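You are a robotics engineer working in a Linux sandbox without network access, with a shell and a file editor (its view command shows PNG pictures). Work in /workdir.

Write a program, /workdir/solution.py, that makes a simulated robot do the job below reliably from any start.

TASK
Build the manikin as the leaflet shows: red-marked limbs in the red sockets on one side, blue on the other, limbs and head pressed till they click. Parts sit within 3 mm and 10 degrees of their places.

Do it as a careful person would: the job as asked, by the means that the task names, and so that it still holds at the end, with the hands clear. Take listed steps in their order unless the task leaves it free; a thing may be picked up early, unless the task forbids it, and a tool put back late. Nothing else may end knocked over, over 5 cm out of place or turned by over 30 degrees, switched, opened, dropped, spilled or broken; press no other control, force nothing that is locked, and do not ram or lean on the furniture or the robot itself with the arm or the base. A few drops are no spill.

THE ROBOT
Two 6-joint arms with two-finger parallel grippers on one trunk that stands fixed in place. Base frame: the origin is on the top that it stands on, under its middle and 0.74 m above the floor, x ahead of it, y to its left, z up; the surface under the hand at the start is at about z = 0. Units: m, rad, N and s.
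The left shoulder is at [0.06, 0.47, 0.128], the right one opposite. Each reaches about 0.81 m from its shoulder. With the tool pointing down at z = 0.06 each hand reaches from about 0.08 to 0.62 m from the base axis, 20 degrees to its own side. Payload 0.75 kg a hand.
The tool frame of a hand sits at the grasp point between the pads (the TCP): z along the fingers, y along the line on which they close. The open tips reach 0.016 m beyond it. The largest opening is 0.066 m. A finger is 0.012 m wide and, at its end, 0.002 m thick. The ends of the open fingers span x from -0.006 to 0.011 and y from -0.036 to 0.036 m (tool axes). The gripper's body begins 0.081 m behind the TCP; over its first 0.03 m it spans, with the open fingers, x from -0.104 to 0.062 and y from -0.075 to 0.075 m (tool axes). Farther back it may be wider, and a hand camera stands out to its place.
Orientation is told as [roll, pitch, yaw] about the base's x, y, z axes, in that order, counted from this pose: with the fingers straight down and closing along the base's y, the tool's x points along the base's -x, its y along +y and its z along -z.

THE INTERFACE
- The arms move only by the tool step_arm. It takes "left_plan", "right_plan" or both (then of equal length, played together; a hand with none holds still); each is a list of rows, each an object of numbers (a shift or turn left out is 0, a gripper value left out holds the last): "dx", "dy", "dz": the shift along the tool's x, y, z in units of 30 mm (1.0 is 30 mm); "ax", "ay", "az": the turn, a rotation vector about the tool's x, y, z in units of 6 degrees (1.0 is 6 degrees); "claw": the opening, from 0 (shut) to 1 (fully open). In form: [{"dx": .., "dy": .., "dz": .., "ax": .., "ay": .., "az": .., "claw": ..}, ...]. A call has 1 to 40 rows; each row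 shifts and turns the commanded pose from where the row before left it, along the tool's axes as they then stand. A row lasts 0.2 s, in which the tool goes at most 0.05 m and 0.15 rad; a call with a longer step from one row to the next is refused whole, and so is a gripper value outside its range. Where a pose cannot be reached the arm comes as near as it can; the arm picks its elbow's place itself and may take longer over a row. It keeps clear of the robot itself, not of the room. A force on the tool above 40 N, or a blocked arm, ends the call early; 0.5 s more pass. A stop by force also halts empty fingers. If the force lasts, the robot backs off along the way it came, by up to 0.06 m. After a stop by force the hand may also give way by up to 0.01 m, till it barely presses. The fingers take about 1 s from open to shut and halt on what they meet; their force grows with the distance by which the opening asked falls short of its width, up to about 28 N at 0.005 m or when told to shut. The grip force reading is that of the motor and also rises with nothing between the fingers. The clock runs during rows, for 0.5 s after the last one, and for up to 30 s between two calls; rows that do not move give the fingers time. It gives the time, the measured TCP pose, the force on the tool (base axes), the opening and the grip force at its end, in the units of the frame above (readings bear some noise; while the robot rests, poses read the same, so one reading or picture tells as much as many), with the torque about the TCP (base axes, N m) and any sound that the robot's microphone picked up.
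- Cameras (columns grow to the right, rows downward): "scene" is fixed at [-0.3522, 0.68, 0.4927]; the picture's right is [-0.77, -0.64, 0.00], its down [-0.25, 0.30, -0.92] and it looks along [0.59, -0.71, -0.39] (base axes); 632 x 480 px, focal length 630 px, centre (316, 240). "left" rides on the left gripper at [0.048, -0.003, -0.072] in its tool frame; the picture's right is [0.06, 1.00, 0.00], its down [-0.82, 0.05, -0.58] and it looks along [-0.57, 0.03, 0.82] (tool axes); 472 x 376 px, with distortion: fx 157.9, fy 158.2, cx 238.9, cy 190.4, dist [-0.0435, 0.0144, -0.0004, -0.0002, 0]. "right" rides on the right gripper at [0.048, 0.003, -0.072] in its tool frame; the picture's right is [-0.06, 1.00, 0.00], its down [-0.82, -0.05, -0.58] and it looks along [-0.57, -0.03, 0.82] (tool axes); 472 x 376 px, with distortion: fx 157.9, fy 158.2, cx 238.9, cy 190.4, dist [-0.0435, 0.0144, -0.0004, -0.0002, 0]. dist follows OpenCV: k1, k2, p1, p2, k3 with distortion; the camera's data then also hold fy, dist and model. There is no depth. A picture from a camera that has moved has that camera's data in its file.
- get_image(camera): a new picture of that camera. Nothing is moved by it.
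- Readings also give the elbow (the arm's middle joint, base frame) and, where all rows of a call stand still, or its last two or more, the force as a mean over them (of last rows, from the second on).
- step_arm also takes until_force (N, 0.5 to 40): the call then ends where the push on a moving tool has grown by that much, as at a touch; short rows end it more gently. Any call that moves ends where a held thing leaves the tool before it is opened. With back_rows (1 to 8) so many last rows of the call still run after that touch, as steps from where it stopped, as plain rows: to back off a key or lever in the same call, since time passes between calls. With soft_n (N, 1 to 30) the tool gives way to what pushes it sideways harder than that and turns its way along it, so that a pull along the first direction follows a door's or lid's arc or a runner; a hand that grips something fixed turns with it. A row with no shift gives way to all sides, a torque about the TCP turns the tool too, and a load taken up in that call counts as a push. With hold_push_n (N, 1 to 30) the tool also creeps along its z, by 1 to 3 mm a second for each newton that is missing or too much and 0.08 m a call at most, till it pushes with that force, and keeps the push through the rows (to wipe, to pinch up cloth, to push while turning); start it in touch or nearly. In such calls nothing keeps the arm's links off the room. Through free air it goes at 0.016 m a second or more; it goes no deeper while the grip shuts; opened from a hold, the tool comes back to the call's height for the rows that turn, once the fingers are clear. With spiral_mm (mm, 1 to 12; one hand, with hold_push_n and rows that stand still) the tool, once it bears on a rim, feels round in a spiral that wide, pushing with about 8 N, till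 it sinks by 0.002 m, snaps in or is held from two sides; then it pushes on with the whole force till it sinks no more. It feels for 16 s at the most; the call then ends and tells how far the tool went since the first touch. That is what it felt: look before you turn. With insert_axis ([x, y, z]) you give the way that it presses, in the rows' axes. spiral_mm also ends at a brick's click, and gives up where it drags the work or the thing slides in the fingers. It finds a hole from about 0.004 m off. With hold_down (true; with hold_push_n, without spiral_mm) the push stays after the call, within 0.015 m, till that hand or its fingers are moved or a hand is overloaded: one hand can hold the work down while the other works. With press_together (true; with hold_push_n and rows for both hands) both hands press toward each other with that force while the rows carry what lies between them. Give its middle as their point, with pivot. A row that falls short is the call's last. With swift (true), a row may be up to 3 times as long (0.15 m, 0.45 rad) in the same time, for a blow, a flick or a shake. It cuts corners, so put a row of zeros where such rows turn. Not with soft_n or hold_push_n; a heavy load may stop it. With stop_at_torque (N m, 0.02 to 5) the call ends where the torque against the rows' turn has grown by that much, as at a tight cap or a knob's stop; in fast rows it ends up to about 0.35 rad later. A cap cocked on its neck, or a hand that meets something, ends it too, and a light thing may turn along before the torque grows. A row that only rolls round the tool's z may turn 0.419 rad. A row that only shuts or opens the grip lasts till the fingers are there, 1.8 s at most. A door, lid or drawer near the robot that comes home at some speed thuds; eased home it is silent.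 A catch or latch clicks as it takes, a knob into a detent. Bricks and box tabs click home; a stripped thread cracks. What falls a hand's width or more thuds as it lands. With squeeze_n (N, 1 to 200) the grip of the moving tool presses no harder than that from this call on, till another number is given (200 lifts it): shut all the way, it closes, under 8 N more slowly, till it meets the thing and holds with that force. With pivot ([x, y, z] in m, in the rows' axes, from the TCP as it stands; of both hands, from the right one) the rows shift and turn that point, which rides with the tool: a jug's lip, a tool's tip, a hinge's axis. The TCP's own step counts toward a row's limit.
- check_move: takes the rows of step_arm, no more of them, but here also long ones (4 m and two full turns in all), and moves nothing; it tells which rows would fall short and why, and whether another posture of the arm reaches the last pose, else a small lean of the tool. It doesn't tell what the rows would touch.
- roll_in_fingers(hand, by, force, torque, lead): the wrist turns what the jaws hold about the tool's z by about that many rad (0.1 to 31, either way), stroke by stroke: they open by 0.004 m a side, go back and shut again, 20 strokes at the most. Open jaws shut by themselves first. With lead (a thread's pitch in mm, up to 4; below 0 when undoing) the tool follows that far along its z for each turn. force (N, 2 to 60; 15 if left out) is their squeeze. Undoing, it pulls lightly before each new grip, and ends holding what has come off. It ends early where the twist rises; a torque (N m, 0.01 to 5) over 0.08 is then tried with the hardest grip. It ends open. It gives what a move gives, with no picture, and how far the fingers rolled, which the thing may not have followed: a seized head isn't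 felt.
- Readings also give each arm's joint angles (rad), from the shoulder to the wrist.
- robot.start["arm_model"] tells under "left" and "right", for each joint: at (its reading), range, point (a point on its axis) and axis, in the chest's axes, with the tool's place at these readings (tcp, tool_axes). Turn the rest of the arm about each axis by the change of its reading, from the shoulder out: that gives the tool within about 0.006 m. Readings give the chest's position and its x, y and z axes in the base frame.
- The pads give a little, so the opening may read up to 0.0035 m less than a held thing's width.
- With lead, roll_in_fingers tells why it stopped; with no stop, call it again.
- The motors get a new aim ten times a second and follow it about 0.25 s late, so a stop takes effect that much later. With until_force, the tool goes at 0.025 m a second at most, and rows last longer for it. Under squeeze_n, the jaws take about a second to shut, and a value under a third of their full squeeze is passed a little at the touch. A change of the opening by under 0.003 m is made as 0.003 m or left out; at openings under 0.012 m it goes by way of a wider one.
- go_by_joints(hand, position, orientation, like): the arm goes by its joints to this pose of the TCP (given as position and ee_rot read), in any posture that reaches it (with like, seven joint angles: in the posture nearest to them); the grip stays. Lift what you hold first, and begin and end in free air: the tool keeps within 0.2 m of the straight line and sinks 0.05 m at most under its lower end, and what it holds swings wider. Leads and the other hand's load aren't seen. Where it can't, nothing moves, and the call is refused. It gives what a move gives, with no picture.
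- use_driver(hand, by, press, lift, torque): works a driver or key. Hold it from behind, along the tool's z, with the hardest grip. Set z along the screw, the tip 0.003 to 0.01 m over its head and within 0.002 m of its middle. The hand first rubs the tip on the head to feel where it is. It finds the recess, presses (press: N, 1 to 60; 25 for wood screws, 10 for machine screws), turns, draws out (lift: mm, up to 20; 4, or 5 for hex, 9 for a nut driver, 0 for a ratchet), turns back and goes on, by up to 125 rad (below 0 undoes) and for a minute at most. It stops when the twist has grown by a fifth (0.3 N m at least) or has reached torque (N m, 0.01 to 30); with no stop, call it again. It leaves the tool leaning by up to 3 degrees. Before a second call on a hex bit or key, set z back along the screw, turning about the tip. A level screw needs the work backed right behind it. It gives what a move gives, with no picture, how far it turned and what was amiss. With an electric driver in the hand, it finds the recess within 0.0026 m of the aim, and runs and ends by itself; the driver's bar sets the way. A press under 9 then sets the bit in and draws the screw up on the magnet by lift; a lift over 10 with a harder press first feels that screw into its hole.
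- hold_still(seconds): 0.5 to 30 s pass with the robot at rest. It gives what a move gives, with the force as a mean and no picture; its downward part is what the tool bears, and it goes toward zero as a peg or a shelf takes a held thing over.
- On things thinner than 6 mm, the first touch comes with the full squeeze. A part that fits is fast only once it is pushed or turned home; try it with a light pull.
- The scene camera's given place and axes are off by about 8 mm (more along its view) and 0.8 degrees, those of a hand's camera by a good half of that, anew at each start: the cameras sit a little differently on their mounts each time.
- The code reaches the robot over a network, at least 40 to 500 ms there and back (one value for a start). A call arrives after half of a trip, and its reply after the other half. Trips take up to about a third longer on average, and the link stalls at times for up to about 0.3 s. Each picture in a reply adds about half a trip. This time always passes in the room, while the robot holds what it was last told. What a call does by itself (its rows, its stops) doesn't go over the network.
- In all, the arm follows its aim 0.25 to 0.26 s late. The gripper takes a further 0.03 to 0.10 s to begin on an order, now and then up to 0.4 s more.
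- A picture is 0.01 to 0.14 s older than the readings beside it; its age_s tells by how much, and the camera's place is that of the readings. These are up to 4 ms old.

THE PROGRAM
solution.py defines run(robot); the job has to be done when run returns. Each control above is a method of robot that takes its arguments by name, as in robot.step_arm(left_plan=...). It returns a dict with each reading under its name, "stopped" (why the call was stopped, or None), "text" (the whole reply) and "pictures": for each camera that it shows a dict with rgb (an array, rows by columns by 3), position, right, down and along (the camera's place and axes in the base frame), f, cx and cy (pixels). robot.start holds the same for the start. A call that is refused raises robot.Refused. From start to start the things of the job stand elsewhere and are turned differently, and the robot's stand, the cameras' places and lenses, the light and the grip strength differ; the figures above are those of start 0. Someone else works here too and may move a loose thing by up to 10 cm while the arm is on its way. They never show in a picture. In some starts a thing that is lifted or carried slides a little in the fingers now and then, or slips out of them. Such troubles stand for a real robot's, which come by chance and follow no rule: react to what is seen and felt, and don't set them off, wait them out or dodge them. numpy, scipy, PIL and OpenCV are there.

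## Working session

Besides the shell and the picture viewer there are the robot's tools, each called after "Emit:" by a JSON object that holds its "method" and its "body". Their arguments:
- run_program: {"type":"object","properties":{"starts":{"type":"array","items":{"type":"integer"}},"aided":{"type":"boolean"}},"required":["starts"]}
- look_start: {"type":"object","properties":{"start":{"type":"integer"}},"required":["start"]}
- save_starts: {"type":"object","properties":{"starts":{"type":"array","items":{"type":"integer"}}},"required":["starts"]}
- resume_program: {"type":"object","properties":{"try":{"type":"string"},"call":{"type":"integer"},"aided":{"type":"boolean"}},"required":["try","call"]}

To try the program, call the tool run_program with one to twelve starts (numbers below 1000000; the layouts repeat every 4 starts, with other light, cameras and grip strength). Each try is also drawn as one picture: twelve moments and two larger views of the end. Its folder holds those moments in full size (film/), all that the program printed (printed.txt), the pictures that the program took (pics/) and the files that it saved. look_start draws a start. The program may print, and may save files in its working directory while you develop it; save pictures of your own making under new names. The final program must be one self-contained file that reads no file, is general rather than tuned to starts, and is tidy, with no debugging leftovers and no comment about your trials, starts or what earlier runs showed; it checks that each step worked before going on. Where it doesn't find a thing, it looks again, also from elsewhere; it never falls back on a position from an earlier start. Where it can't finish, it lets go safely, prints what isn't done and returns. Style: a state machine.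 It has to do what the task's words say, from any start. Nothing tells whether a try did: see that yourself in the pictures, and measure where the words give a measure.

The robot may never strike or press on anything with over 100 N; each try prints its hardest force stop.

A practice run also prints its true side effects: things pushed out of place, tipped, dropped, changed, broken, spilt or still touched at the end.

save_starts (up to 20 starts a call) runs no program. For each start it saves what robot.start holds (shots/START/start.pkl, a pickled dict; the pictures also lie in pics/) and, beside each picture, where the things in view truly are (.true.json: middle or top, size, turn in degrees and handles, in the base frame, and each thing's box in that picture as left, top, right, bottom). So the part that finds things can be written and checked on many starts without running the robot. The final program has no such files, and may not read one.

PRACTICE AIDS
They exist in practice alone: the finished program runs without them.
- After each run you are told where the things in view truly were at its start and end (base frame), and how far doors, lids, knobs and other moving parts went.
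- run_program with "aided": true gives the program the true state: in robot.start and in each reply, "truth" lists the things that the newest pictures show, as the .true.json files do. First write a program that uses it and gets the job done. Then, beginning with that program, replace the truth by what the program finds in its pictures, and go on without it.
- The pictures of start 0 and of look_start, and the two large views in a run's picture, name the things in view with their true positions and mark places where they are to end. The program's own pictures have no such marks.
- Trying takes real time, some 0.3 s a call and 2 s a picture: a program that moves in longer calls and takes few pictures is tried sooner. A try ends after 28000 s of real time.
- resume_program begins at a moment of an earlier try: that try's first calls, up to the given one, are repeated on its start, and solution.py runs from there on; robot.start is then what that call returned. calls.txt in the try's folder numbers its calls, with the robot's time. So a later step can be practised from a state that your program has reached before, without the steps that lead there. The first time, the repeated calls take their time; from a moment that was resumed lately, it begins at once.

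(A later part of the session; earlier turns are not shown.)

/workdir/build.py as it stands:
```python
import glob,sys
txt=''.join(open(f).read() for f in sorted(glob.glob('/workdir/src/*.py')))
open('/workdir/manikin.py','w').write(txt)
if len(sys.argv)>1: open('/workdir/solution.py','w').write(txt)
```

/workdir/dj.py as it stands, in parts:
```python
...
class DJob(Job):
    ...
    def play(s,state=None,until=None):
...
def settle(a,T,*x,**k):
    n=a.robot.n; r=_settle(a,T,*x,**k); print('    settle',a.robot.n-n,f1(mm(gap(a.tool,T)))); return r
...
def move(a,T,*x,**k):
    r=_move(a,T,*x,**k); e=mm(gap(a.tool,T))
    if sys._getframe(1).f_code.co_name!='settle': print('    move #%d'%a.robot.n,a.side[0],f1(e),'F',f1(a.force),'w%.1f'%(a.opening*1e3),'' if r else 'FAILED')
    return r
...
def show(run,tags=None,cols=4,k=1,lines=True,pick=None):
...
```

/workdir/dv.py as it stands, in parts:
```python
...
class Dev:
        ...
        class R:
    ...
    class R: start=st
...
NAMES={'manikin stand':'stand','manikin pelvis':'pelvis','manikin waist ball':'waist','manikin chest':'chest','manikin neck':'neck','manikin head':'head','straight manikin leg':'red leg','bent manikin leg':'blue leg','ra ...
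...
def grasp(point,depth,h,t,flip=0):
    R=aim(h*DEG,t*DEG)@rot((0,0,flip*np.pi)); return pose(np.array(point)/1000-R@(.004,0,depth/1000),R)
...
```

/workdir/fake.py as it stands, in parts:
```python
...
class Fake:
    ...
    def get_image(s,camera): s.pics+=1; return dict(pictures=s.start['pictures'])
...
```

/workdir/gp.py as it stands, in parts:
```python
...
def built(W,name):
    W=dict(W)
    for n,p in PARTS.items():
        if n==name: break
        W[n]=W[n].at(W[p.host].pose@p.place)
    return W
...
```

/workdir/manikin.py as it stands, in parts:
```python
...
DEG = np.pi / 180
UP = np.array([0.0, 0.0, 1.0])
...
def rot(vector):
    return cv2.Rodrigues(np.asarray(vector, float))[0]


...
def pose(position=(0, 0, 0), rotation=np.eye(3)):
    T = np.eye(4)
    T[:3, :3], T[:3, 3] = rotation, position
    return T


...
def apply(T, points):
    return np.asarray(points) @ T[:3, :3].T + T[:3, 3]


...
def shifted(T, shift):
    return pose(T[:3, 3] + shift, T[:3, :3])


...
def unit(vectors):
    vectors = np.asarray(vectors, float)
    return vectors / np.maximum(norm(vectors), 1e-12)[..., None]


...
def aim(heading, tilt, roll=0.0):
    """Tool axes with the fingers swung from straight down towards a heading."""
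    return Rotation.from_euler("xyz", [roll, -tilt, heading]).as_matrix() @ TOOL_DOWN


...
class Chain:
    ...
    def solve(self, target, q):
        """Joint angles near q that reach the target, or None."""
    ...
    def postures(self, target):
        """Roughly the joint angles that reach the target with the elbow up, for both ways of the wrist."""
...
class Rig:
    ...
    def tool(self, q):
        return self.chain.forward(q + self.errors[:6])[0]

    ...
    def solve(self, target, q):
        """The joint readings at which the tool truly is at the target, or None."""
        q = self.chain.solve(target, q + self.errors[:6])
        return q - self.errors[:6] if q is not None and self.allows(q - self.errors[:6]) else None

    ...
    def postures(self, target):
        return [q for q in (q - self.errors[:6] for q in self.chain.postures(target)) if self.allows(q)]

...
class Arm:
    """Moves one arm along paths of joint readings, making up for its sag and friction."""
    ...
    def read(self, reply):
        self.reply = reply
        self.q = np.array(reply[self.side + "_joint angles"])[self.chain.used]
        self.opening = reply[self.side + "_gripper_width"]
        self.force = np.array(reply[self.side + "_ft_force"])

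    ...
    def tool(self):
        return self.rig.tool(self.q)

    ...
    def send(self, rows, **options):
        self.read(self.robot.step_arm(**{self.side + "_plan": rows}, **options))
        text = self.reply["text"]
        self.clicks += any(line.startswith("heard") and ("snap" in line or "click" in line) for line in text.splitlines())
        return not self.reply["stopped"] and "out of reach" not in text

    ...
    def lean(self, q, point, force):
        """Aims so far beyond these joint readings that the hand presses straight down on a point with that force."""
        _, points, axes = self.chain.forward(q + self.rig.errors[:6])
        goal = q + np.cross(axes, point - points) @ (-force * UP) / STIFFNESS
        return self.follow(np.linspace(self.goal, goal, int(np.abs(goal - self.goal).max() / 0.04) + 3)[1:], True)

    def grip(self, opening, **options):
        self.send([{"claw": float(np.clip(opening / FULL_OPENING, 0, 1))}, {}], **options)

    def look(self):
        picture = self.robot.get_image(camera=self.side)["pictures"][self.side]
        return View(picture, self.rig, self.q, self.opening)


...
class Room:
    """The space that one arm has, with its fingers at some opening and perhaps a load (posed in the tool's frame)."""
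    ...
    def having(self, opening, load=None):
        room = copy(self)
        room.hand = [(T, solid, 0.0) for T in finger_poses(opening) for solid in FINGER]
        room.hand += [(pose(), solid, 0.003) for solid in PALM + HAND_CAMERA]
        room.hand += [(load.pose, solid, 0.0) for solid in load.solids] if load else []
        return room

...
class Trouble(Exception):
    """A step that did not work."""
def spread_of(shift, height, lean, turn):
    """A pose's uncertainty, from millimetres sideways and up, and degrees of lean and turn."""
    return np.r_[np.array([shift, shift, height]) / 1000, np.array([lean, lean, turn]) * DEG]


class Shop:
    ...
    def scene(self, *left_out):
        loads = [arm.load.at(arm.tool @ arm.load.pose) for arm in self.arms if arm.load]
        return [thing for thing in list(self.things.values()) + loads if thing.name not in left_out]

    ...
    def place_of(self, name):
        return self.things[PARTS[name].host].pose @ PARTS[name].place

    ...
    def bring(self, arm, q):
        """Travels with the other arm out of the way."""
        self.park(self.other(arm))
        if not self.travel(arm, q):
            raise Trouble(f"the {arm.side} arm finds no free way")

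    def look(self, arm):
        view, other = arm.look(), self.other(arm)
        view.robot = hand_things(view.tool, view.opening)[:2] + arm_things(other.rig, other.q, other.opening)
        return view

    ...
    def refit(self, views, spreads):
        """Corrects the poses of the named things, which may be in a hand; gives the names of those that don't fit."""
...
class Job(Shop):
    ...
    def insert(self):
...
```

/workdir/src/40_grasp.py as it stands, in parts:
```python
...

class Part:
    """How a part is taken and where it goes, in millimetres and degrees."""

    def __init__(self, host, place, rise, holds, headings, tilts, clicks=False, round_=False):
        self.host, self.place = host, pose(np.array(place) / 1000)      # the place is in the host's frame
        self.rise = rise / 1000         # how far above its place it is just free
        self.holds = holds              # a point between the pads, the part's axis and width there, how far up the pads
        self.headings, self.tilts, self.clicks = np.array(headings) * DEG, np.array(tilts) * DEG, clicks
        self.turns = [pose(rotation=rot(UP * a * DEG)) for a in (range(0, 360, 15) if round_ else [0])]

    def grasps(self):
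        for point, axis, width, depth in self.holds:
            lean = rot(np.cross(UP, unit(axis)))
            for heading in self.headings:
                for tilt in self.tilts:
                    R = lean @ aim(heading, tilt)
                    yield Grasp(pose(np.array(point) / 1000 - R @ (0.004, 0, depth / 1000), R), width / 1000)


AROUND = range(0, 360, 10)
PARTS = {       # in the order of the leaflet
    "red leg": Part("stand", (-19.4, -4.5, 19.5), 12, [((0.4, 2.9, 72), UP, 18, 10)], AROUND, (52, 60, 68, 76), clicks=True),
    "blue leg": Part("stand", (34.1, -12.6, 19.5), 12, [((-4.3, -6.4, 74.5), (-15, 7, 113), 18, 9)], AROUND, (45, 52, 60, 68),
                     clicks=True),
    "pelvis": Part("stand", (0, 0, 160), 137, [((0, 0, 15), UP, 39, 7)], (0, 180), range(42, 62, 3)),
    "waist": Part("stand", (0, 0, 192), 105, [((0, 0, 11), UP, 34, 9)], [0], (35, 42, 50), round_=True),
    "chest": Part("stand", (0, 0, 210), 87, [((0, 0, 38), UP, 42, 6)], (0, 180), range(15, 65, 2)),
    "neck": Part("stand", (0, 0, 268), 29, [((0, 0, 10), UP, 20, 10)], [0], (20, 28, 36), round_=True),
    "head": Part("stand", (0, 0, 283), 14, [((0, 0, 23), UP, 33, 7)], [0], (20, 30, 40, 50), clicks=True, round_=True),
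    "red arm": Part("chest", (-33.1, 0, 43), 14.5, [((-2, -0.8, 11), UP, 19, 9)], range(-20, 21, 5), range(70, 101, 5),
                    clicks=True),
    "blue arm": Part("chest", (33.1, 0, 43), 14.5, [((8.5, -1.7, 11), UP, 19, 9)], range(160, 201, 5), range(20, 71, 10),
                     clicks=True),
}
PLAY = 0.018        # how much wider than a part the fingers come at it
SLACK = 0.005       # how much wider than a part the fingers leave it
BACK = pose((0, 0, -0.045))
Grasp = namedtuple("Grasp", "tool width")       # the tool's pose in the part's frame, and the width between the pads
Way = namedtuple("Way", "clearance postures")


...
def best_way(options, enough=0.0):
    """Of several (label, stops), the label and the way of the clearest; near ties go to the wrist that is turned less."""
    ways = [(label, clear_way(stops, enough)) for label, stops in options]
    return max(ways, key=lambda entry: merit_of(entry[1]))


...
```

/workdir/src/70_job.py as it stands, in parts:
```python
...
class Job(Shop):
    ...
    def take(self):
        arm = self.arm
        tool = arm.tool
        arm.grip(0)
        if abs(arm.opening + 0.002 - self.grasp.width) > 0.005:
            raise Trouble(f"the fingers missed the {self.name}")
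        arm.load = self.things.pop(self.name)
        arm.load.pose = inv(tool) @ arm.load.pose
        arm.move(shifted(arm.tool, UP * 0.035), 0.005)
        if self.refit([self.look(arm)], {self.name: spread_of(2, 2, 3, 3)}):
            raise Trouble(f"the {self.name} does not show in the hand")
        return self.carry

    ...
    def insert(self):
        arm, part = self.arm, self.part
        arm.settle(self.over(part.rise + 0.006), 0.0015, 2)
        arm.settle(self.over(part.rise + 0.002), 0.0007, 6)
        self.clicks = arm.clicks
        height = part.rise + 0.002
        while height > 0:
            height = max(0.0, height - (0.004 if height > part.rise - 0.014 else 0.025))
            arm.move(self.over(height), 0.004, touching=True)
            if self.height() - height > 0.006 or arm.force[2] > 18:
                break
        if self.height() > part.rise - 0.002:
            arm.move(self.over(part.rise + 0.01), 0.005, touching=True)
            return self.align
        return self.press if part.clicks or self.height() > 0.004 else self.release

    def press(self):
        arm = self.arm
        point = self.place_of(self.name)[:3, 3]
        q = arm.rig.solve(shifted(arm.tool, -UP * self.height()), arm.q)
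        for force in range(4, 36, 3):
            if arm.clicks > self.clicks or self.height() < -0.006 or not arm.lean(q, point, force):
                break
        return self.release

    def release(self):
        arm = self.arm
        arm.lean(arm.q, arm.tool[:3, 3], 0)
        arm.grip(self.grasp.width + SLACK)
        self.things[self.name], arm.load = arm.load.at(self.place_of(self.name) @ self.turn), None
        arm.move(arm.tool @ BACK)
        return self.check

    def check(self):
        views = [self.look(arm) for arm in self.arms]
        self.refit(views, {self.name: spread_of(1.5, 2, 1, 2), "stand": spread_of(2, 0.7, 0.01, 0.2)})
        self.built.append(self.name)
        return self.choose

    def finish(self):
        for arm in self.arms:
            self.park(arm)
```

Emit:
{"method": "resume_program", "body": {"try": "013_start2", "call": 307}}

```text
start 2: the program ran to its end; ended at 638 s after 41 calls; force stops 0; side effects: mk arm red is still touched; picture: runs/016_start2/film.png
truly, at the start (base frame, m): manikin stand middle [0.24, -0.018, 0.149], turned -97.0 degrees; manikin pelvis middle [0.111, -0.026, 0.016], turned -107.0 degrees; manikin waist ball middle [0.105, 0.062, 0.009], turned -103.0 degrees; manikin chest middle [0.016, 0.186, 0.029], turned -102.0 degrees; manikin neck middle [0.025, -0.164, 0.008], turned -94.0 degrees; straight manikin leg middle [0.206, 0.203, 0.084], turned -107.0 degrees; bent manikin leg middle [0.232, -0.179, 0.084], turned -103.0 degrees; raised manikin arm middle [0.242, 0.313, 0.15], turned -107.0 degrees; hanging manikin arm middle [0.197, -0.297, 0.07], turned -103.0 degrees; manikin head middle [0.032, -0.23, 0.02], turned -91.0 degrees; limb holder middle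 [0.222, 0.245, 0.053], turned -107.0 degrees; limb holder middle [0.218, -0.235, 0.053], turned -103.0 degrees; leaflet middle [0.443, 0.067, 0.133], turned -92.0 degrees
truly, at the end (base frame, m): manikin stand middle [0.24, -0.017, 0.149], turned -97.0 degrees; manikin pelvis middle [0.24, -0.017, 0.177], turned -96.0 degrees; manikin waist ball middle [0.24, -0.017, 0.202], turned -39.0 degrees; manikin chest middle [0.24, -0.017, 0.24], turned -93.0 degrees; manikin neck middle [0.24, -0.017, 0.277], turned 83.0 degrees; straight manikin leg middle [0.236, 0.002, 0.084], turned -97.0 degrees; bent manikin leg middle [0.227, -0.041, 0.084], turned -98.0 degrees; raised manikin arm middle [0.236, 0.015, 0.338], turned -91.0 degrees; hanging manikin arm middle [0.197, -0.297, 0.07], turned -103.0 degrees; manikin head middle [0.24, -0.018, 0.309], turned 97.0 degrees; leaflet middle [0.477, 0.064, 0.133], turned -100.0 degrees; limb holder middle [0.315, 0.196, 0.053], turned -1.0 degrees; limb holder middle [0.218, -0.235, 0.053], turned -103.0 degrees
```

```bash
cd /workdir; cat runs/016_start2/out.txt; tail -5 runs/016_start2/printed.txt
```

```text
#307 insert head t554 real0 w29.9 off [-0.5 -0.8 20.  0.4 1.4 -0.5]
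    settle 0 [1.  0.3 -0.1 -1.4 0.2 -0.5]
    settle 6 [0.7 -0.1 2.3 0.2 -0.3 -0.2]
    move #314 r [0.4 1.1 -2.1 -0.2 0.2 -0.2] F [5.3 12.3 10.8] w29.9 
    move #315 r [0.1 0.4 1.5 0.3 -0. -0.3] F [5.5 11.8 12. ] w29.9 
    move #316 r [-0.  0.2 5.  0.7 -0.2 -0.3] F [4.7 9.1 12.3] w29.9 
    move #317 r [-0.3 -0.5 9.2 1.4 -0.5 -0.3] F [4.2 8.9 13.9] w29.9 
#317 press head t567 real25 w29.9 off [0.2 0.  9.2 -0.7 -1.3 -0.3]
    lean #318 4 [-0.1 -0.3 5.4 0.6 -0.2 -0.1] F [3.5 7. 15.5] M [-0.11, 0.11, -0.05] w29.9
    lean #319 7 [0. -0.1 4.1 0.6 -0.2 -0.2] F [3.7 6.7 19.7] M [-0.04, 0.06, -0.06] w29.9
    lean #320 10 [0.1 0.2 -1.3 -0.2 0.1 -0.1] F [1.8 2.6 16.3] M [0.16, 0.0, -0.11] w29.6
    lean #321 13 [0.9  1.1 -11.9 -1.6  0.6 -0. ] F [3.3 6.3 17.3] M [-0.09, 0.17, -0.08] w26.4
#321 release head t572 real38 w26.4 off [0.4 -0.7 -11.9  0.1  0.2 -0.4]
    lean #322 0 [-0.2 -0.3 -0.1 -0.1 0.  0. ] F [-1.9 -6.6 -7.9] M [0.1, -0.17, -0.13] w26.1
    move #324 r [-1.1 -0.5 0.9 0.  0.1 0.3] F [-4.9 -9.7 -9.8] w38.3 
#324 check head t577 real43 w38.3 
   fit head 325,326 0.21/93 [0.3 -0.6 4.9 0. -0.  0.1] 
   fit stand 325,326 0.40/247 [-0.1 -0.1 -0.1 -0.  0.  0. ] 
#326 choose head t577 real45 w38.3 
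#326 reach red arm t577 real46 w66.1 left h-10 t80 c5 q[-0.1 0.2 2.3 1.  1.7 -2.6]
    move #330 l [-0.7 -0.2 -0.1 -0.1 0.2 0.3] F [6.1 1. -5.2] w37.1 
   fit red arm 331 0.38/129 [-1.7 1.6 -0.1 0.3 0.1 -0. ] 
    move #332 l [0.2 -0.1 0.2 0. -0.5 -0. ] F [6.  1.1 -5.1] w37.1 
   fit red arm 331,333 0.39/273 [-0.2 0.7 -0.6 0.3 -0.1 -0.3] 
    settle 0 [0.4 -0.7 0.8 -0.3 -0.4 0.3]
#333 take red arm t598 real59 w37.1 
    move #335 l [-0. -0.1 -1.2 0.4 -0.1 -0.2] F [-0.6 0.5 -8. ] w18.3 
   fit red arm 336 0.29/189 [2.  0.9 -2.1 4.8 -1.2 -0.3] 
#336 carry red arm t602 real63 w18.3 
      #337 t612 l  F [-5.6, 4.8, -2.3] w 0.0183 heard: thud
#338 align red arm t615 real75 w18.3 
    move #339 l [0.3 -0.9 3.4 -0.4 -0.  0. ] F [0.2 2.2 3.1] w18.3 
      #345 t633 r  F [-0.7, 1.5, -1.1] w 0.0661 right hand out of reach, approached as far as the arm can: row 22 (row 22: the arm can't take that pose from this posture; short by 0.007 m and 0.035 rad)
   fit red arm 340,344,348 0.11/299 [0.1 0.9 -1.2 2.8 -0.7 -4.9] 
   fit stand 340,344,348 0.28/177 [0.1 0.5 -0.3 -0. -0.  0. ] 
   fit chest 340,344,348 0.21/194 [0.1 0.7 -0.5 -0.8 0.8 1.5] 
TROUBLE the red arm or its place does not show
```

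View /workdir/runs/016_start2/film.png

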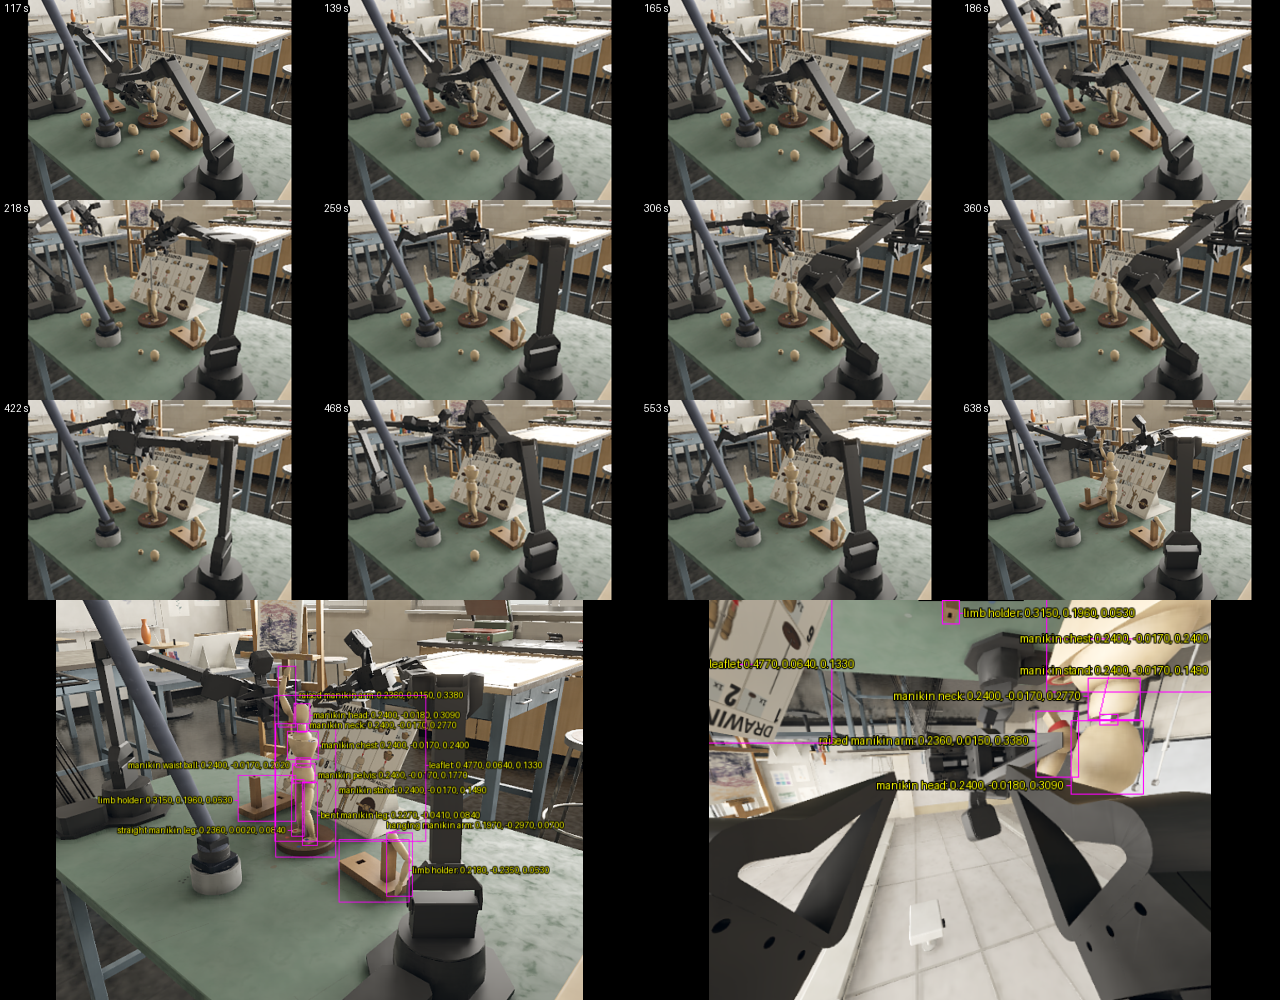

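```bash
cd /workdir; export OMP_NUM_THREADS=1; python -c "
from dj import *
show('016_start2',[331,333,336,340,344,348],3,1)"
```

```text
(no output)
```

View /workdir/v/m.png

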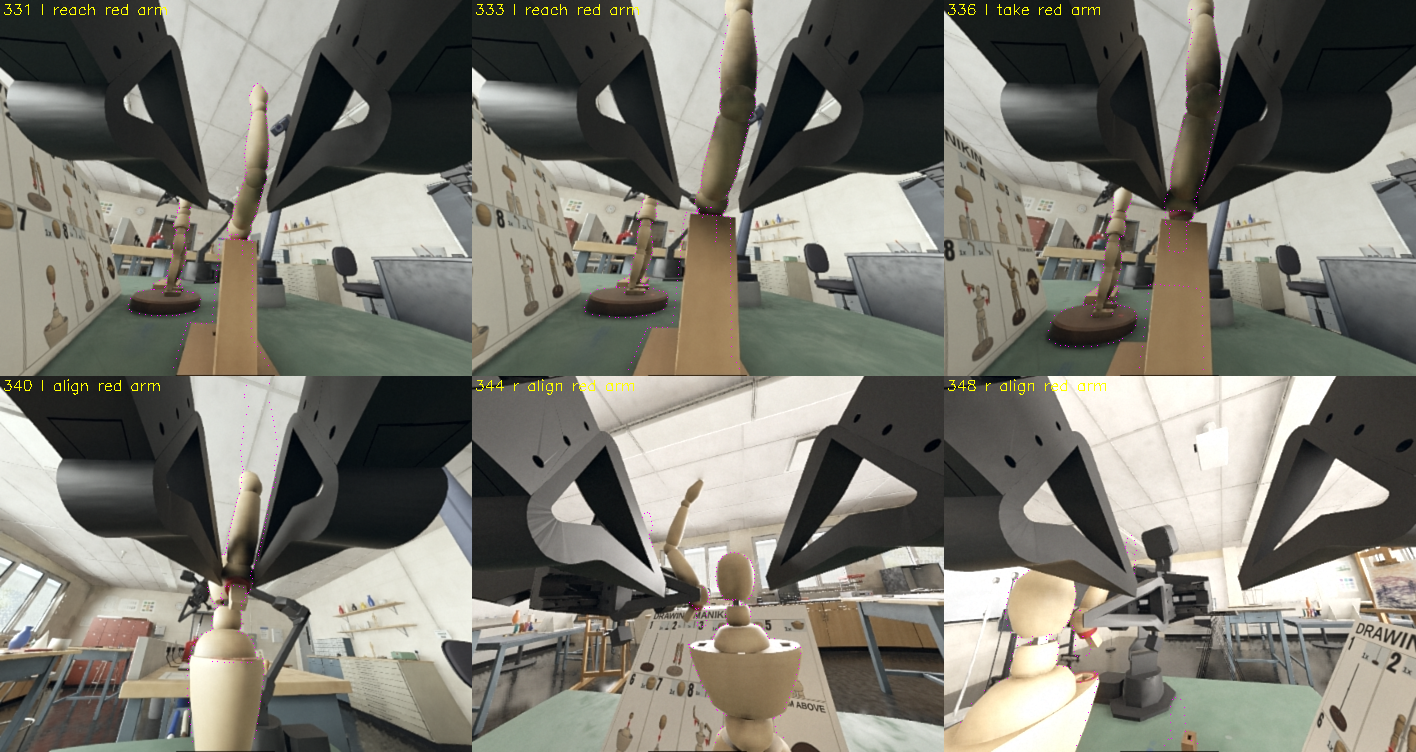

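```bash
cd /workdir; cat > ex.py <<'E'
from dj import *
def tr(j,a,tag,*names):
    g=j.R.get_image(camera=a.side); out=[]
    for t in g['truth']:
        n=NAMES.get(t['name'],t['name'])
        if n in names and (n!='limb holder' or (t['centre'][1]>0)==(a.side=='left')): out.append('%s %s y%.0f t%d'%(n[:8],[round(1000*x) for x in t['centre']],t['yaw'],t['tilt']))
    print('  T',tag,'z%.1f w%.1f'%(a.tool[2,3]*1e3,a.opening*1e3),a.reply[a.side+'_grasp_force'],*out)
E
cat > solution.py <<'E'
import sys; sys.path.insert(0,'/workdir')
from ex import *
def run(robot):
    j=DJob(robot,2,('016_start2',333)); a=j.arm; Arm.move=dj_move; T=j.things['red arm'].pose@j.grasp.tool
    t=lambda tag: tr(j,a,tag,'red arm','limb holder')
    t('start')
    for sq in (3,8,200):
        a.grip(0,squeeze_n=sq); a.send([{}]*3); t('shut %d'%sq); S=a.tool
        for z in (2,4,6,9):
            a.move(shifted(S,UP*z/1000),.003); t('up %d'%z)
        a.move(S,.003); a.grip(.03); t('open'); a.settle(T,.001,3)
E
```

```text
(no output)
```

Emit:
{"method": "resume_program", "body": {"try": "016_start2", "call": 333, "aided": true}}

```text
start 2: the program ran to its end; ended at 644 s after 46 calls; force stops 0; side effects: none; picture: runs/017_start2/film.png
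truly, at the start (base frame, m): manikin stand middle [0.24, -0.018, 0.149], turned -97.0 degrees; manikin pelvis middle [0.111, -0.026, 0.016], turned -107.0 degrees; manikin waist ball middle [0.105, 0.062, 0.009], turned -103.0 degrees; manikin chest middle [0.016, 0.186, 0.029], turned -102.0 degrees; manikin neck middle [0.025, -0.164, 0.008], turned -94.0 degrees; straight manikin leg middle [0.206, 0.203, 0.084], turned -107.0 degrees; bent manikin leg middle [0.232, -0.179, 0.084], turned -103.0 degrees; raised manikin arm middle [0.242, 0.313, 0.15], turned -107.0 degrees; hanging manikin arm middle [0.197, -0.297, 0.07], turned -103.0 degrees; manikin head middle [0.032, -0.23, 0.02], turned -91.0 degrees; limb holder middle [0.222, 0.245, 0.053], turned -107.0 degrees; limb holder middle [0.218, -0.235, 0.053], turned -103.0 degrees; leaflet middle [0.443, 0.067, 0.133], turned -92.0 degrees
truly, at the end (base frame, m): manikin stand middle [0.24, -0.017, 0.149], turned -97.0 degrees; manikin pelvis middle [0.24, -0.017, 0.177], turned -96.0 degrees; manikin waist ball middle [0.24, -0.017, 0.202], turned -39.0 degrees; manikin chest middle [0.24, -0.017, 0.24], turned -93.0 degrees; manikin neck middle [0.24, -0.017, 0.277], turned 83.0 degrees; straight manikin leg middle [0.236, 0.002, 0.084], turned -97.0 degrees; bent manikin leg middle [0.227, -0.041, 0.084], turned -98.0 degrees; raised manikin arm middle [0.243, 0.314, 0.15], turned -107.0 degrees; hanging manikin arm middle [0.197, -0.297, 0.07], turned -103.0 degrees; manikin head middle [0.24, -0.018, 0.309], turned 97.0 degrees; limb holder middle [0.223, 0.246, 0.053], turned -107.0 degrees; leaflet middle [0.443, 0.067, 0.133], turned -92.0 degrees; limb holder middle [0.218, -0.235, 0.053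], turned -103.0 degrees
```

```bash
cd /workdir; cat runs/017_start2/out.txt | cut -c1-150
```

```text
  T start z121.3 w37.1 0.1 red arm [242, 314, 150] y-108 t2 limb hol [220, 246, 53] y-108 t0
      #335 t600 l {'squeeze_n': 3} F [5.5, 1.9, -0.3] w 0.0191
  T shut 3 z121.5 w19.1 3.3 red arm [244, 312, 150] y-108 t3 limb hol [221, 246, 53] y-108 t0
  T up 2 z123.5 w19.1 3.4 red arm [243, 312, 153] y-108 t2 limb hol [220, 246, 53] y-108 t0
  T up 4 z126.0 w19.1 3.9 red arm [243, 311, 155] y-108 t2 limb hol [220, 246, 53] y-108 t0
  T up 6 z128.0 w19.1 3.6 red arm [244, 312, 157] y-108 t2 limb hol [221, 246, 53] y-108 t0
  T up 9 z130.2 w19.1 4.0 red arm [245, 313, 159] y-108 t3 limb hol [220, 246, 53] y-108 t0
  T open z122.9 w30.2 0.0 red arm [245, 313, 153] y-108 t4 limb hol [220, 246, 53] y-108 t0
    settle 1 [-0.1 0.5 -1.2 0.3 0.1 0.1]
      #350 t615 l {'squeeze_n': 8} F [-1.1, 0.4, 1.4] w 0.0188
  T shut 8 z118.2 w18.8 8.1 red arm [243, 314, 152] y-108 t2 limb hol [220, 246, 53] y-108 t0
  T up 2 z118.2 w18.8 7.8 red arm [243, 314, 152] y-108 t2 limb hol [220, 246, 53] y-108 t0
  T up 4 z122.7 w18.8 7.4 red arm [242, 313, 157] y-108 t2 limb hol [220, 246, 53] y-108 t0
  T up 6 z124.4 w18.8 8.0 red arm [242, 313, 158] y-108 t2 limb hol [220, 246, 53] y-108 t0
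  T up 9 z127.7 w18.8 8.0 red arm [242, 313, 162] y-108 t1 limb hol [220, 246, 53] y-108 t0
  T open z119.8 w29.9 0.0 red arm [244, 313, 152] y-108 t3 limb hol [220, 246, 53] y-108 t0
    settle 0 [0.6 0.2 -0.7 0.4 -0. -0. ]
      #364 t629 l {'squeeze_n': 200} F [0.9, -0.6, 0.6] w 0.0183
  T shut 200 z119.7 w18.3 31.4 red arm [244, 313, 152] y-108 t3 limb hol [220, 246, 53] y-108 t0
  T up 2 z119.7 w18.3 31.1 red arm [244, 313, 152] y-108 t3 limb hol [220, 246, 53] y-108 t0
  T up 4 z122.3 w18.3 30.6 red arm [244, 313, 155] y-108 t3 limb hol [220, 248, 54] y-108 t1
  T up 6 z125.9 w18.3 31.2 red arm [243, 312, 159] y-108 t2 limb hol [221, 249, 57] y-108 t2
  T up 9 z128.7 w18.3 30.8 red arm [245, 311, 162] y-108 t2 limb hol [223, 248, 60] y-108 t2
  T open z122.2 w30.2 0.1 red arm [243, 314, 150] y-107 t2 limb hol [223, 246, 53] y-107 t0
    settle 2 [-0.6 -0.2 -0.4 -0.1 0.3 0. ]
```

```bash
cd /workdir; export OMP_NUM_THREADS=1; python - <<'E'
def sub(f,a,b):
    t=open(f).read(); assert t.count(a)==1,(f,a,t.count(a)); open(f,'w').write(t.replace(a,b))
t=open('src/40_grasp.py').read()
t=t[:t.index('class Part:')]+'''class Part:
    """How a part is taken and where it goes, in millimetres and degrees."""

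    def __init__(self, host, place, rise, hold, headings, tilts, firm=16, push=None, holder=None, round_=False):
        self.host, self.place = host, pose(np.array(place) / 1000)      # the place is in the host's frame
        self.rise = rise / 1000         # how far above its place it is just free
        self.hold = hold                # a point between the pads, the part's axis and width there, how far up the pads
        self.headings, self.tilts = np.array(headings) * DEG, np.array(tilts) * DEG
        self.firm = firm                # how many newtons it can be pressed with while it is held
        self.push = push                # if it clicks: a point to push on, how far the fingers reach over it, their tilts
        self.holder = holder
        self.turns = [pose(rotation=rot(UP * a * DEG)) for a in (range(0, 360, 15) if round_ else [0])]

    def grasps(self):
        point, axis, width, depth = self.hold
        for heading, tilt in product(self.headings, self.tilts):
            R = rot(np.cross(UP, unit(axis))) @ aim(heading, tilt)
            yield Grasp(pose(np.array(point) / 1000 - R @ (0.004, 0, depth / 1000), R), width / 1000)

    def pushes(self):
        """Tool poses, in the part's frame, at which the underside of the shut fingers lies on it."""
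        point, over, tilts = self.push
        for heading, tilt in product(AROUND, tilts):
            R = aim(heading * DEG, tilt * DEG)
            yield pose((point - R @ (10 + 0.19 * over, 0, 16 - over)) / 1000, R)


AROUND = range(0, 360, 10)
ON_FOOT = ((0, -9, 8.7), 0, (30, 40, 50, 60))
PARTS = {       # in the order of the leaflet
    "red leg": Part("stand", (-19.4, -4.5, 19.5), 12, ((0.4, 2.9, 72), UP, 18, 10), AROUND, (52, 60, 68, 76),
                    firm=22, push=ON_FOOT, holder="red holder"),
    "blue leg": Part("stand", (34.1, -12.6, 19.5), 12, ((-4.3, -6.4, 74.5), (-15, 7, 113), 18, 9), AROUND, (45, 52, 60, 68),
                     firm=22, push=ON_FOOT, holder="blue holder"),
    "pelvis": Part("stand", (0, 0, 160.5), 136.5, ((0, 0, 15), UP, 39, 7), (0, 180), range(42, 62, 3)),
    "waist": Part("stand", (0, 0, 193), 104, ((0, 0, 11), UP, 34, 9), [0], (35, 42, 50), round_=True),
    "chest": Part("stand", (0, 0, 211), 86, ((0, 0, 38), UP, 42, 6), (0, 180), range(15, 65, 2)),
    "neck": Part("stand", (0, 0, 269), 28, ((0, 0, 10), UP, 20, 10), [0], (20, 28, 36), round_=True),
    "head": Part("stand", (0, 0, 284), 13, ((0, 0, 23), UP, 33, 7), [0], (20, 30, 40, 50),
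                 firm=4, push=((0, 0, 40), 12, [79]), round_=True),
    "red arm": Part("chest", (-33.1, 0, 43), 14.5, ((-2, -0.8, 11), UP, 19, 9), range(-20, 21, 5), range(70, 101, 5),
                    push=((-2, -0.8, 19.3), 7, [79]), holder="red holder"),
    "blue arm": Part("chest", (33.1, 0, 43), 14.5, ((8.5, -1.7, 11), UP, 19, 9), range(160, 201, 5), range(20, 71, 10),
                     push=((8.5, -1.7, 19.1), 7, [79]), holder="blue holder"),
}
'''+t[t.index('PLAY = '):]
open('src/40_grasp.py','w').write(t)
t=open('src/70_job.py').read()
t=t.replace('''        arm.grip(0)
''','''        arm.grip(0, squeeze_n=4 if self.part.holder else 200)
''').replace('''        arm.move(shifted(arm.tool, UP * 0.035), 0.005)
''','''        arm.move(shifted(arm.tool, UP * 0.022), 0.003)
        self.look(arm)
        arm.grip(0, squeeze_n=200)
        arm.move(shifted(arm.tool, UP * 0.013), 0.005)
''').replace('part.clicks','part.push').replace('range(4, 36, 3)','range(4, self.part.firm + 1, 3)').replace('< -0.006 or','< -0.003 or')
t=t.replace('''        arm.move(arm.tool @ BACK)
        return self.check
''','''        arm.move(arm.tool @ BACK)
        return self.push if self.part.push and arm.clicks == self.clicks else self.check

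    def push(self):
        thing, options = self.things[self.name], []
        for arm in self.arms:
            room = Room(arm.rig, self.scene()).having(0)
            options += [((arm, tool), [(room, shifted(thing.pose @ tool, UP * height)) for height in (0.03, 0.012)])
                        for tool in self.part.pushes()]
        (arm, tool), way = best_way(options)
        if way.postures is None:
            raise Trouble(f"no way to push the {self.name} home")
        arm.grip(0)
        self.bring(arm, way.postures[0])
        self.refit([self.look(arm)], {self.name: spread_of(1, 4, 1, 1), "stand": spread_of(2, 0.7, 0.01, 0.2)})
        arm.settle(shifted(thing.pose @ tool, UP * 0.006), 0.0012, 3)
        clicks, home = arm.clicks, shifted(thing.pose @ tool, UP * (self.place_of(self.name) - thing.pose)[2, 3])
        arm.move(home, 0.003, touching=True)
        q, point = arm.rig.solve(home, arm.q), apply(thing.pose, np.array(self.part.push[0]) / 1000)
        for force in range(6, 40, 4):
            if arm.clicks > clicks or (arm.tool - home)[2, 3] < -0.008 or not arm.lean(q, point, force):
                break
        arm.lean(arm.q, point, 0)
        arm.move(shifted(home, UP * 0.03))
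        return self.check
''')
open('src/70_job.py','w').write(t)
E
python build.py
cat > solution.py <<'E'
import sys; sys.path.insert(0,'/workdir')
from ex import *
def run(robot):
    j=DJob(robot,2,('016_start2',333)); a=j.arm
    a.move(a.tool@BACK); j.name='head'; j.part=PARTS['head']; j.built.remove('head')
    for n in ('pelvis','waist','chest','neck'): j.things[n].pose[2,3]=j.place_of(n)[2,3]
    j.play('push')
E
```

```text
(no output)
```

Emit:
{"method": "resume_program", "body": {"try": "016_start2", "call": 333, "aided": true}}

```text
start 2: the program ran to its end; ended at 867 s after 123 calls; force stops 0; side effects: none; picture: runs/018_start2/film.png
truly, at the start (base frame, m): manikin stand middle [0.24, -0.018, 0.149], turned -97.0 degrees; manikin pelvis middle [0.111, -0.026, 0.016], turned -107.0 degrees; manikin waist ball middle [0.105, 0.062, 0.009], turned -103.0 degrees; manikin chest middle [0.016, 0.186, 0.029], turned -102.0 degrees; manikin neck middle [0.025, -0.164, 0.008], turned -94.0 degrees; straight manikin leg middle [0.206, 0.203, 0.084], turned -107.0 degrees; bent manikin leg middle [0.232, -0.179, 0.084], turned -103.0 degrees; raised manikin arm middle [0.242, 0.313, 0.15], turned -107.0 degrees; hanging manikin arm middle [0.197, -0.297, 0.07], turned -103.0 degrees; manikin head middle [0.032, -0.23, 0.02], turned -91.0 degrees; limb holder middle [0.222, 0.245, 0.053], turned -107.0 degrees; limb holder middle [0.218, -0.235, 0.053], turned -103.0 degrees; leaflet middle [0.443, 0.067, 0.133], turned -92.0 degrees
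truly, at the end (base frame, m): manikin stand middle [0.24, -0.017, 0.149], turned -97.0 degrees; manikin pelvis middle [0.24, -0.017, 0.177], turned -97.0 degrees; manikin waist ball middle [0.24, -0.017, 0.202], turned -40.0 degrees; manikin chest middle [0.24, -0.017, 0.24], turned -94.0 degrees; manikin neck middle [0.24, -0.017, 0.277], turned 81.0 degrees; straight manikin leg middle [0.236, 0.002, 0.084], turned -97.0 degrees; bent manikin leg middle [0.227, -0.041, 0.084], turned -98.0 degrees; raised manikin arm middle [0.245, 0.044, 0.3], turned -94.0 degrees; hanging manikin arm middle [0.23, -0.076, 0.22], turned -94.0 degrees; manikin head middle [0.24, -0.017, 0.304], turned 97.0 degrees; limb holder middle [0.22, 0.246, 0.053], turned -108.0 degrees; limb holder middle [0.219, -0.235, 0.053], turned -103.0 degrees
```

```bash
cd /workdir; cat runs/018_start2/out.txt | cut -c1-150
```

```text
    move #334 l [0.8 -0.7 1.5 -0. -0.3 0. ] F [-5.2 -1.8 1. ] w37.1 
#334 push head t600 real0 w37.1 
   fit head 338 0.25/51 [0.4 -0.1 0.7 0.1 -0. -0. ] vs truth [1.7 0.9 -0.2] yaw 1 tilt 0.8/3
   fit stand 338 0.00/0 [0.  0. -0.2 -0. -0. -0. ] vs truth [1.  0.7 -0.5] yaw -0 tilt 0.0/0
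    settle 3 [-1.2 -0.4 -1.5 -0.3 0.2 0.4]
    move #342 r [-0.7 1.2 3.4 0.4 -0.3 -0.1] F [1.3 1.1 3.5] w0.0 
    lean #343 6 [-0.6 1.3 2.3 0.3 -0.4 -0. ] F [-0.8 -1.5 9.5] M [-0.02, -0.08, -0.13] w0.0
    lean #344 10 [-0.6 1.3 2.3 0.4 -0.5 -0. ] F [0.3 0.1 15.4] M [-0.1, 0.04, 0.1] w0.0
    lean #345 14 [-0.6 1.3 2.3 0.4 -0.5 -0. ] F [-0.6 -0.9 18.6] M [0.09, 0.09, 0.19] w0.0
      #346 t626 r  F [-0.3, 1.4, 21.6] w 0.0 heard: snap
    lean #346 18 [0.  1.4 -2.5 -0.2 -0.6 0. ] F [-0.3 1.4 21.6] M [-0.01, 0.13, 0.1] w0.0
    lean #347 0 [0.9 0.9 0.7 0.3 -0.1 -0.3] F [1.6 0.3 -3.1] M [-0.16, 0.02, 0.11] w0.0
    move #348 r [-0.1 2.1 0.6 -0.  0.2 0.2] F [2.4 2.6 -3.4] w0.0 
#348 check head t630 real26 w37.1 
   fit head 349,350 0.21/54 [0.8 -0.3 -4.1 -0.  0.2 0.1] vs truth [2.7 0.6 0.7] yaw 1 tilt 0.8/2
   fit stand 349,350 0.00/0 [0. 0. 0. 0. 0. 0.] vs truth [1.  0.7 -0.5] yaw -0 tilt 0.0/0
#350 choose head t630 real27 w37.1 
#350 reach red arm t630 real28 w37.1 left h0 t80 c5 q[-0.2 0.1 2.5 1.  1.7 -2.6]
    move #354 l [-1.2 -0.5 -0.7 -0.2 0.4 -0.1] F [1.7 0.4 -4.8] w37.1 
   fit red arm 355 0.36/141 [-0.3 0.3 0.1 0.2 0.2 -0.1] vs truth [-0.8 0.6 -1.4] yaw 1 tilt 0.9/2
    move #356 l [0.5 1.  0.2 0.1 -0.2 -0.1] F [6.4 1.6 -4.4] w37.1 
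   fit red arm 355,357 0.33/310 [-0.3 0.2 0.1 -0.1 0.1 -0.1] vs truth [-0.9 0.8 -1.3] yaw 1 tilt 1.1/2
    settle 1 [-0.4 -0.8 0.7 0.3 -0.6 -0.1]
#358 take red arm t650 real41 w37.1 
      #359 t652 l {'squeeze_n': 4} F [3.8, 0.3, 0.8] w 0.0191
    move #360 l [0.4 -0.2 -1.2 -0.2 0.3 -0.3] F [-1.  0.2 -6. ] w19.1 
      #362 t656 l {'squeeze_n': 200} F [0.4, 0.0, -5.7] w 0.0183
    move #363 l [1.  0.1 0.3 0.3 -0.2 0.1] F [-0.2 1.2 -6.5] w18.3 
   fit red arm 364 0.27/179 [-0.7 -0.5 0.7 0.8 -0.7 -0.9] vs truth [-1.4 0.3 -1. ] yaw 0 tilt 0.5/0
#364 carry red arm t658 real49 w18.3 
#366 align red arm t676 real66 w18.3 
    move #367 l [-3.1 -0.2 -2.1 0.1 0.1 -0.4] F [-0.6 0.6 2.6] w18.3 
   fit red arm 368,372,376 0.27/263 [1. -0.4 -2.1 -0.2 0.5 1.6] vs truth [0.5 0.6 0.1] yaw 2 tilt 1.2/0
   fit stand 368,372,376 0.32/139 [-0.4 0.6 -0.4 -0.  0.  0. ] vs truth [0.6 1.3 -0.9] yaw -0 tilt 0.0/0
   fit chest 368,372,376 0.21/201 [-0.2 1.2 -0.4 0.3 0.2 -0.7] vs truth [0.8 1.6 -0.4] yaw -0 tilt 1.5/0
#376 insert red arm t702 real89 w18.3 off [1.1 -2.6 20.5 -0.4 -0.5 1.9]
    settle 2 [-0.  0.3 0.2 -0.2 0.2 -0. ]
    settle 6 [1.8 -0.  0.  0.2 -0.2 0.1]
    move #385 l [2.  0.1 1.9 -0.  0.  0.2] F [0. -0.5 4. ] w18.3 
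    move #386 l [1.4 0.7 2.3 -0.1 -0.1 0.2] F [-0.5 0.9 4.2] w18.3 
    move #387 l [1.6 0.6 6.4 -0.6 -0.1 0.3] F [1.2 -1.6 6.1] w18.3 
#387 press red arm t717 real104 w18.3 off [-0.8 1.6 11.  0.1 -0.6 0.3]
    lean #388 4 [0.3 -0.3 1.2 0.1 0.  0. ] F [0.4 -2.  7.4] M [-0.08, 0.07, -0.08] w18.3
    lean #389 7 [0.6 -0.2 -2.7 0.4 -0.  0.1] F [1.1 -3.9 8.7] M [-0.11, -0.14, -0.26] w18.3
    lean #390 10 [0.1 -0.3 -2.  0.2 -0.1 -0.1] F [-0.1 -3.8 10.4] M [-0.27, -0.01, -0.03] w18.3
    lean #391 13 [-0.1 -0.2 -2.3 0.3 -0.2 -0.2] F [-2. -3.1 15.7] M [-0.03, 0.02, 0.11] w18.3
    lean #392 16 [-0.5 -0.1 -2.8 0.4 -0.1 -0.3] F [-2.5 -3.3 17.5] M [-0.23, 0.1, 0.12] w18.3
#392 release red arm t723 real123 w18.3 off [-0.5 1.2 -2.8 0.2 -0.2 0.1]
      #393 t724 l  F [-0.1, -3.9, -5.7] w 0.0183 heard: snap
    lean #393 0 [0.1 0. -1.1 0.1 -0. -0.1] F [-0.1 -3.9 -5.7] M [-0.05, -0.05, 0.12] w18.3
    move #395 l [0.5 -0.6 -0.4 0.2 -0.  0.2] F [4.4 -7.6 0.9] w24.1 
#395 check red arm t728 real129 w24.1 
   fit red arm 396,397 0.29/166 [0.9 0. -0.5 -0.7 0.1 -1.3] vs truth [0.5 1.3 -0.1] yaw 0 tilt 0.8/0
   fit stand 396,397 0.30/188 [0.2 -0.1 0.1 0. -0. -0. ] vs truth [0.8 1.2 -0.8] yaw -0 tilt 0.0/0
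#397 choose red arm t728 real130 w24.1 
#397 reach blue arm t728 real131 w66.1 right h180 t20 c5 q[0.7 -0.7 2.4 0.2 1.1 -0.7]
    move #402 r [-0.8 -0.2 -0.7 -0.3 0.2 0.1] F [2.5 4.2 1.2] w37.1 
   fit blue arm 403 0.22/81 [-0.2 1.3 0.2 0.1 0.1 -1.3] vs truth [-1.  1.2 -1. ] yaw -3 tilt 1.3/2
    move #404 r [0.5 -0.1 0.9 0.1 0.  0.4] F [2.1 -0.6 4.2] w37.1 
   fit blue arm 403,405 0.25/202 [0.5 -0.3 1.3 -0.2 -0.2 -1.2] vs truth [-0.9 1.1 0.3] yaw -4 tilt 1.1/2
    settle 3 [-0.5 -0.3 -0.2 0.2 0. -0.1]
#408 take blue arm t758 real150 w37.1 
      #409 t760 r {'squeeze_n': 4} F [-2.3, -0.3, 0.0] w 0.0191
    move #410 r [0.8 0.6 2.1 0.2 -0.2 0.3] F [-0.4 0.4 -5.3] w19.1 
      #412 t765 r {'squeeze_n': 200} F [0.1, -0.5, -5.4] w 0.0183
    move #413 r [0.9 0.5 0.9 -0. -0. -0.2] F [-0.2 0.1 -5.2] w18.3 
   fit blue arm 414 0.25/123 [-0.4 -1.5 -0.6 -4.6 0.5 -0.9] vs truth [-1.2 1.  1.2] yaw -5 tilt 3.5/3
#414 carry blue arm t767 real159 w18.3 
#415 align blue arm t775 real166 w18.3 
    move #416 r [0.4 0.7 0.2 0.2 -0.2 0. ] F [-0.6 0.2 4.1] w18.3 
   fit blue arm 417,421,426 0.31/278 [-1.8 1. -3.9 -0.1 -0.2 2.2] vs truth [0.1 0.9 0.6] yaw -3 tilt 1.5/3
   fit stand 417,421,426 0.43/369 [0.5 -0.2 0.2 0.  0. -0. ] vs truth [1.3 1. -0.6] yaw -0 tilt 0.0/0
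   fit chest 417,421,426 0.25/144 [-0.6 -0.7 -0.1 -0.1 0.6 -0.8] vs truth [0.7 0.9 -0.3] yaw 1 tilt 1.6/0
#426 insert blue arm t808 real198 w18.3 off [-2.8 -1.1 20.8 0.9 0.2 3.1]
    settle 2 [-0.3 0.1 0.7 0.1 -0.2 0.3]
    settle 1 [-0.4 -0.3 0.8 0.1 -0. -0.2]
    move #430 r [0.2 0.3 2.3 0.3 0.3 -0.3] F [4.1 7.8 4.6] w18.3 
    move #431 r [0. -0.4 0.4 0.1 0.4 -0.3] F [4. 9.4 5.9] w18.3 
    move #432 r [0.6 -0.8 2.9 0.5 0.2 -0.5] F [4.3 9.9 6.2] w18.3 
    move #433 r [0.6 -0.8 4.7 0.8 0.2 -0.4] F [3.5 8.9 5.3] w18.3 
    move #434 r [0.5 -1.1 4.5 0.7 0.3 -0.4] F [3.6 7.5 5. ] w18.3 
#434 press blue arm t820 real216 w18.3 off [0.7 0.4 4.6 -0.3 0.6 -0.4]
    lean #435 4 [0.3 -0.4 4.9 0.8 -0.3 -0. ] F [3.4 9. 9.9] M [-0.15, -0.06, 0.03] w18.3
    lean #436 7 [1. -1.  3.5 0.7 -0.3 -0.2] F [1.7 5.4 14.2] M [0.02, 0.18, 0.07] w18.3
    lean #437 10 [0.8 -1.  3.4 0.8 -0.3 -0.2] F [-1.3 2.4 14.3] M [0.27, -0.14, -0.12] w18.3
    lean #438 13 [0.6 -1.3 3.3 0.7 -0.2 -0.2] F [0.8 4. 18.5] M [0.09, 0.07, 0.06] w18.3
    lean #439 16 [0.8 -1.3 2.8 0.6 -0.2 -0.2] F [0.2 4.6 22.2] M [0.26, 0.14, 0.02] w18.3
#439 release blue arm t827 real231 w18.3 off [1.6 1.5 2.9 -0.1 1.3 -0.6]
    lean #440 0 [-0.  0.3 -0.2 0.1 0. -0. ] F [1.9 6.6 0.5] M [-0.21, 0.11, 0.03] w18.3
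    move #442 r [2.3 -2.5 0.2 -0.1 0.2 -0.3] F [-0.9 0.4 -5.1] w24.1 
#442 push blue arm t832 real239 w24.1 
   fit blue arm 446 0.28/82 [0.4 1.1 6.9 1.5 -0.2 0.6] vs truth [-0.5 1.7 -0.7] yaw -1 tilt 2.9/5
   fit stand 446 0.26/203 [-2.1 1.6 -0.5 0. -0.  0.4] vs truth [-0.8 2.7 -1.1] yaw 0 tilt 0.0/0
    settle 1 [0.1 -0.1 -1.4 -0.4 -0.2 -0. ]
    move #448 r [0.4 0.1 5.1 0.9 0.1 -0.2] F [0.2 2.3 6.8] w0.0 
    lean #449 6 [1.2 0.6 1.3 0.8 0.2 -0.1] F [-4.5 -3.8 9.3] M [0.19, 0.0, -0.13] w0.0
    lean #450 10 [1.1 0.3 1.1 0.7 0.2 -0. ] F [1.2 2.1 15.3] M [0.14, 0.14, -0.2] w0.0
      #451 t856 r  F [-1.1, 0.2, 20.9] w 0.0 heard: snap
    lean #451 14 [1.2 0.3 -0.5 0.5 0.2 -0. ] F [-1.1 0.2 20.9] M [0.06, 0.14, -0.18] w0.0
    lean #452 0 [-0.2 0.  1.3 0.5 0.2 0.1] F [-1. -0.9 -0.7] M [-0.16, -0.03, 0.12] w0.0
    move #453 r [2.5 1.4 -3.8 0.1 0.9 0.1] F [0.5 0.2 -5.2] w0.0 
#453 check blue arm t860 real268 w0.0 
   fit blue arm 454,455 0.31/83 [0.9 0.2 -5.1 -2.6 0.4 -1.8] vs truth [0.4 2.6 -0.7] yaw -1 tilt 1.0/0
   fit stand 454,455 0.28/174 [1. -0.2 0.5 -0.  0. -0.1] vs truth [0.2 2.5 -0.5] yaw 0 tilt 0.0/0
#455 choose blue arm t860 real269 w0.0 
#455 finish blue arm t860 real269 w0.0 
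```

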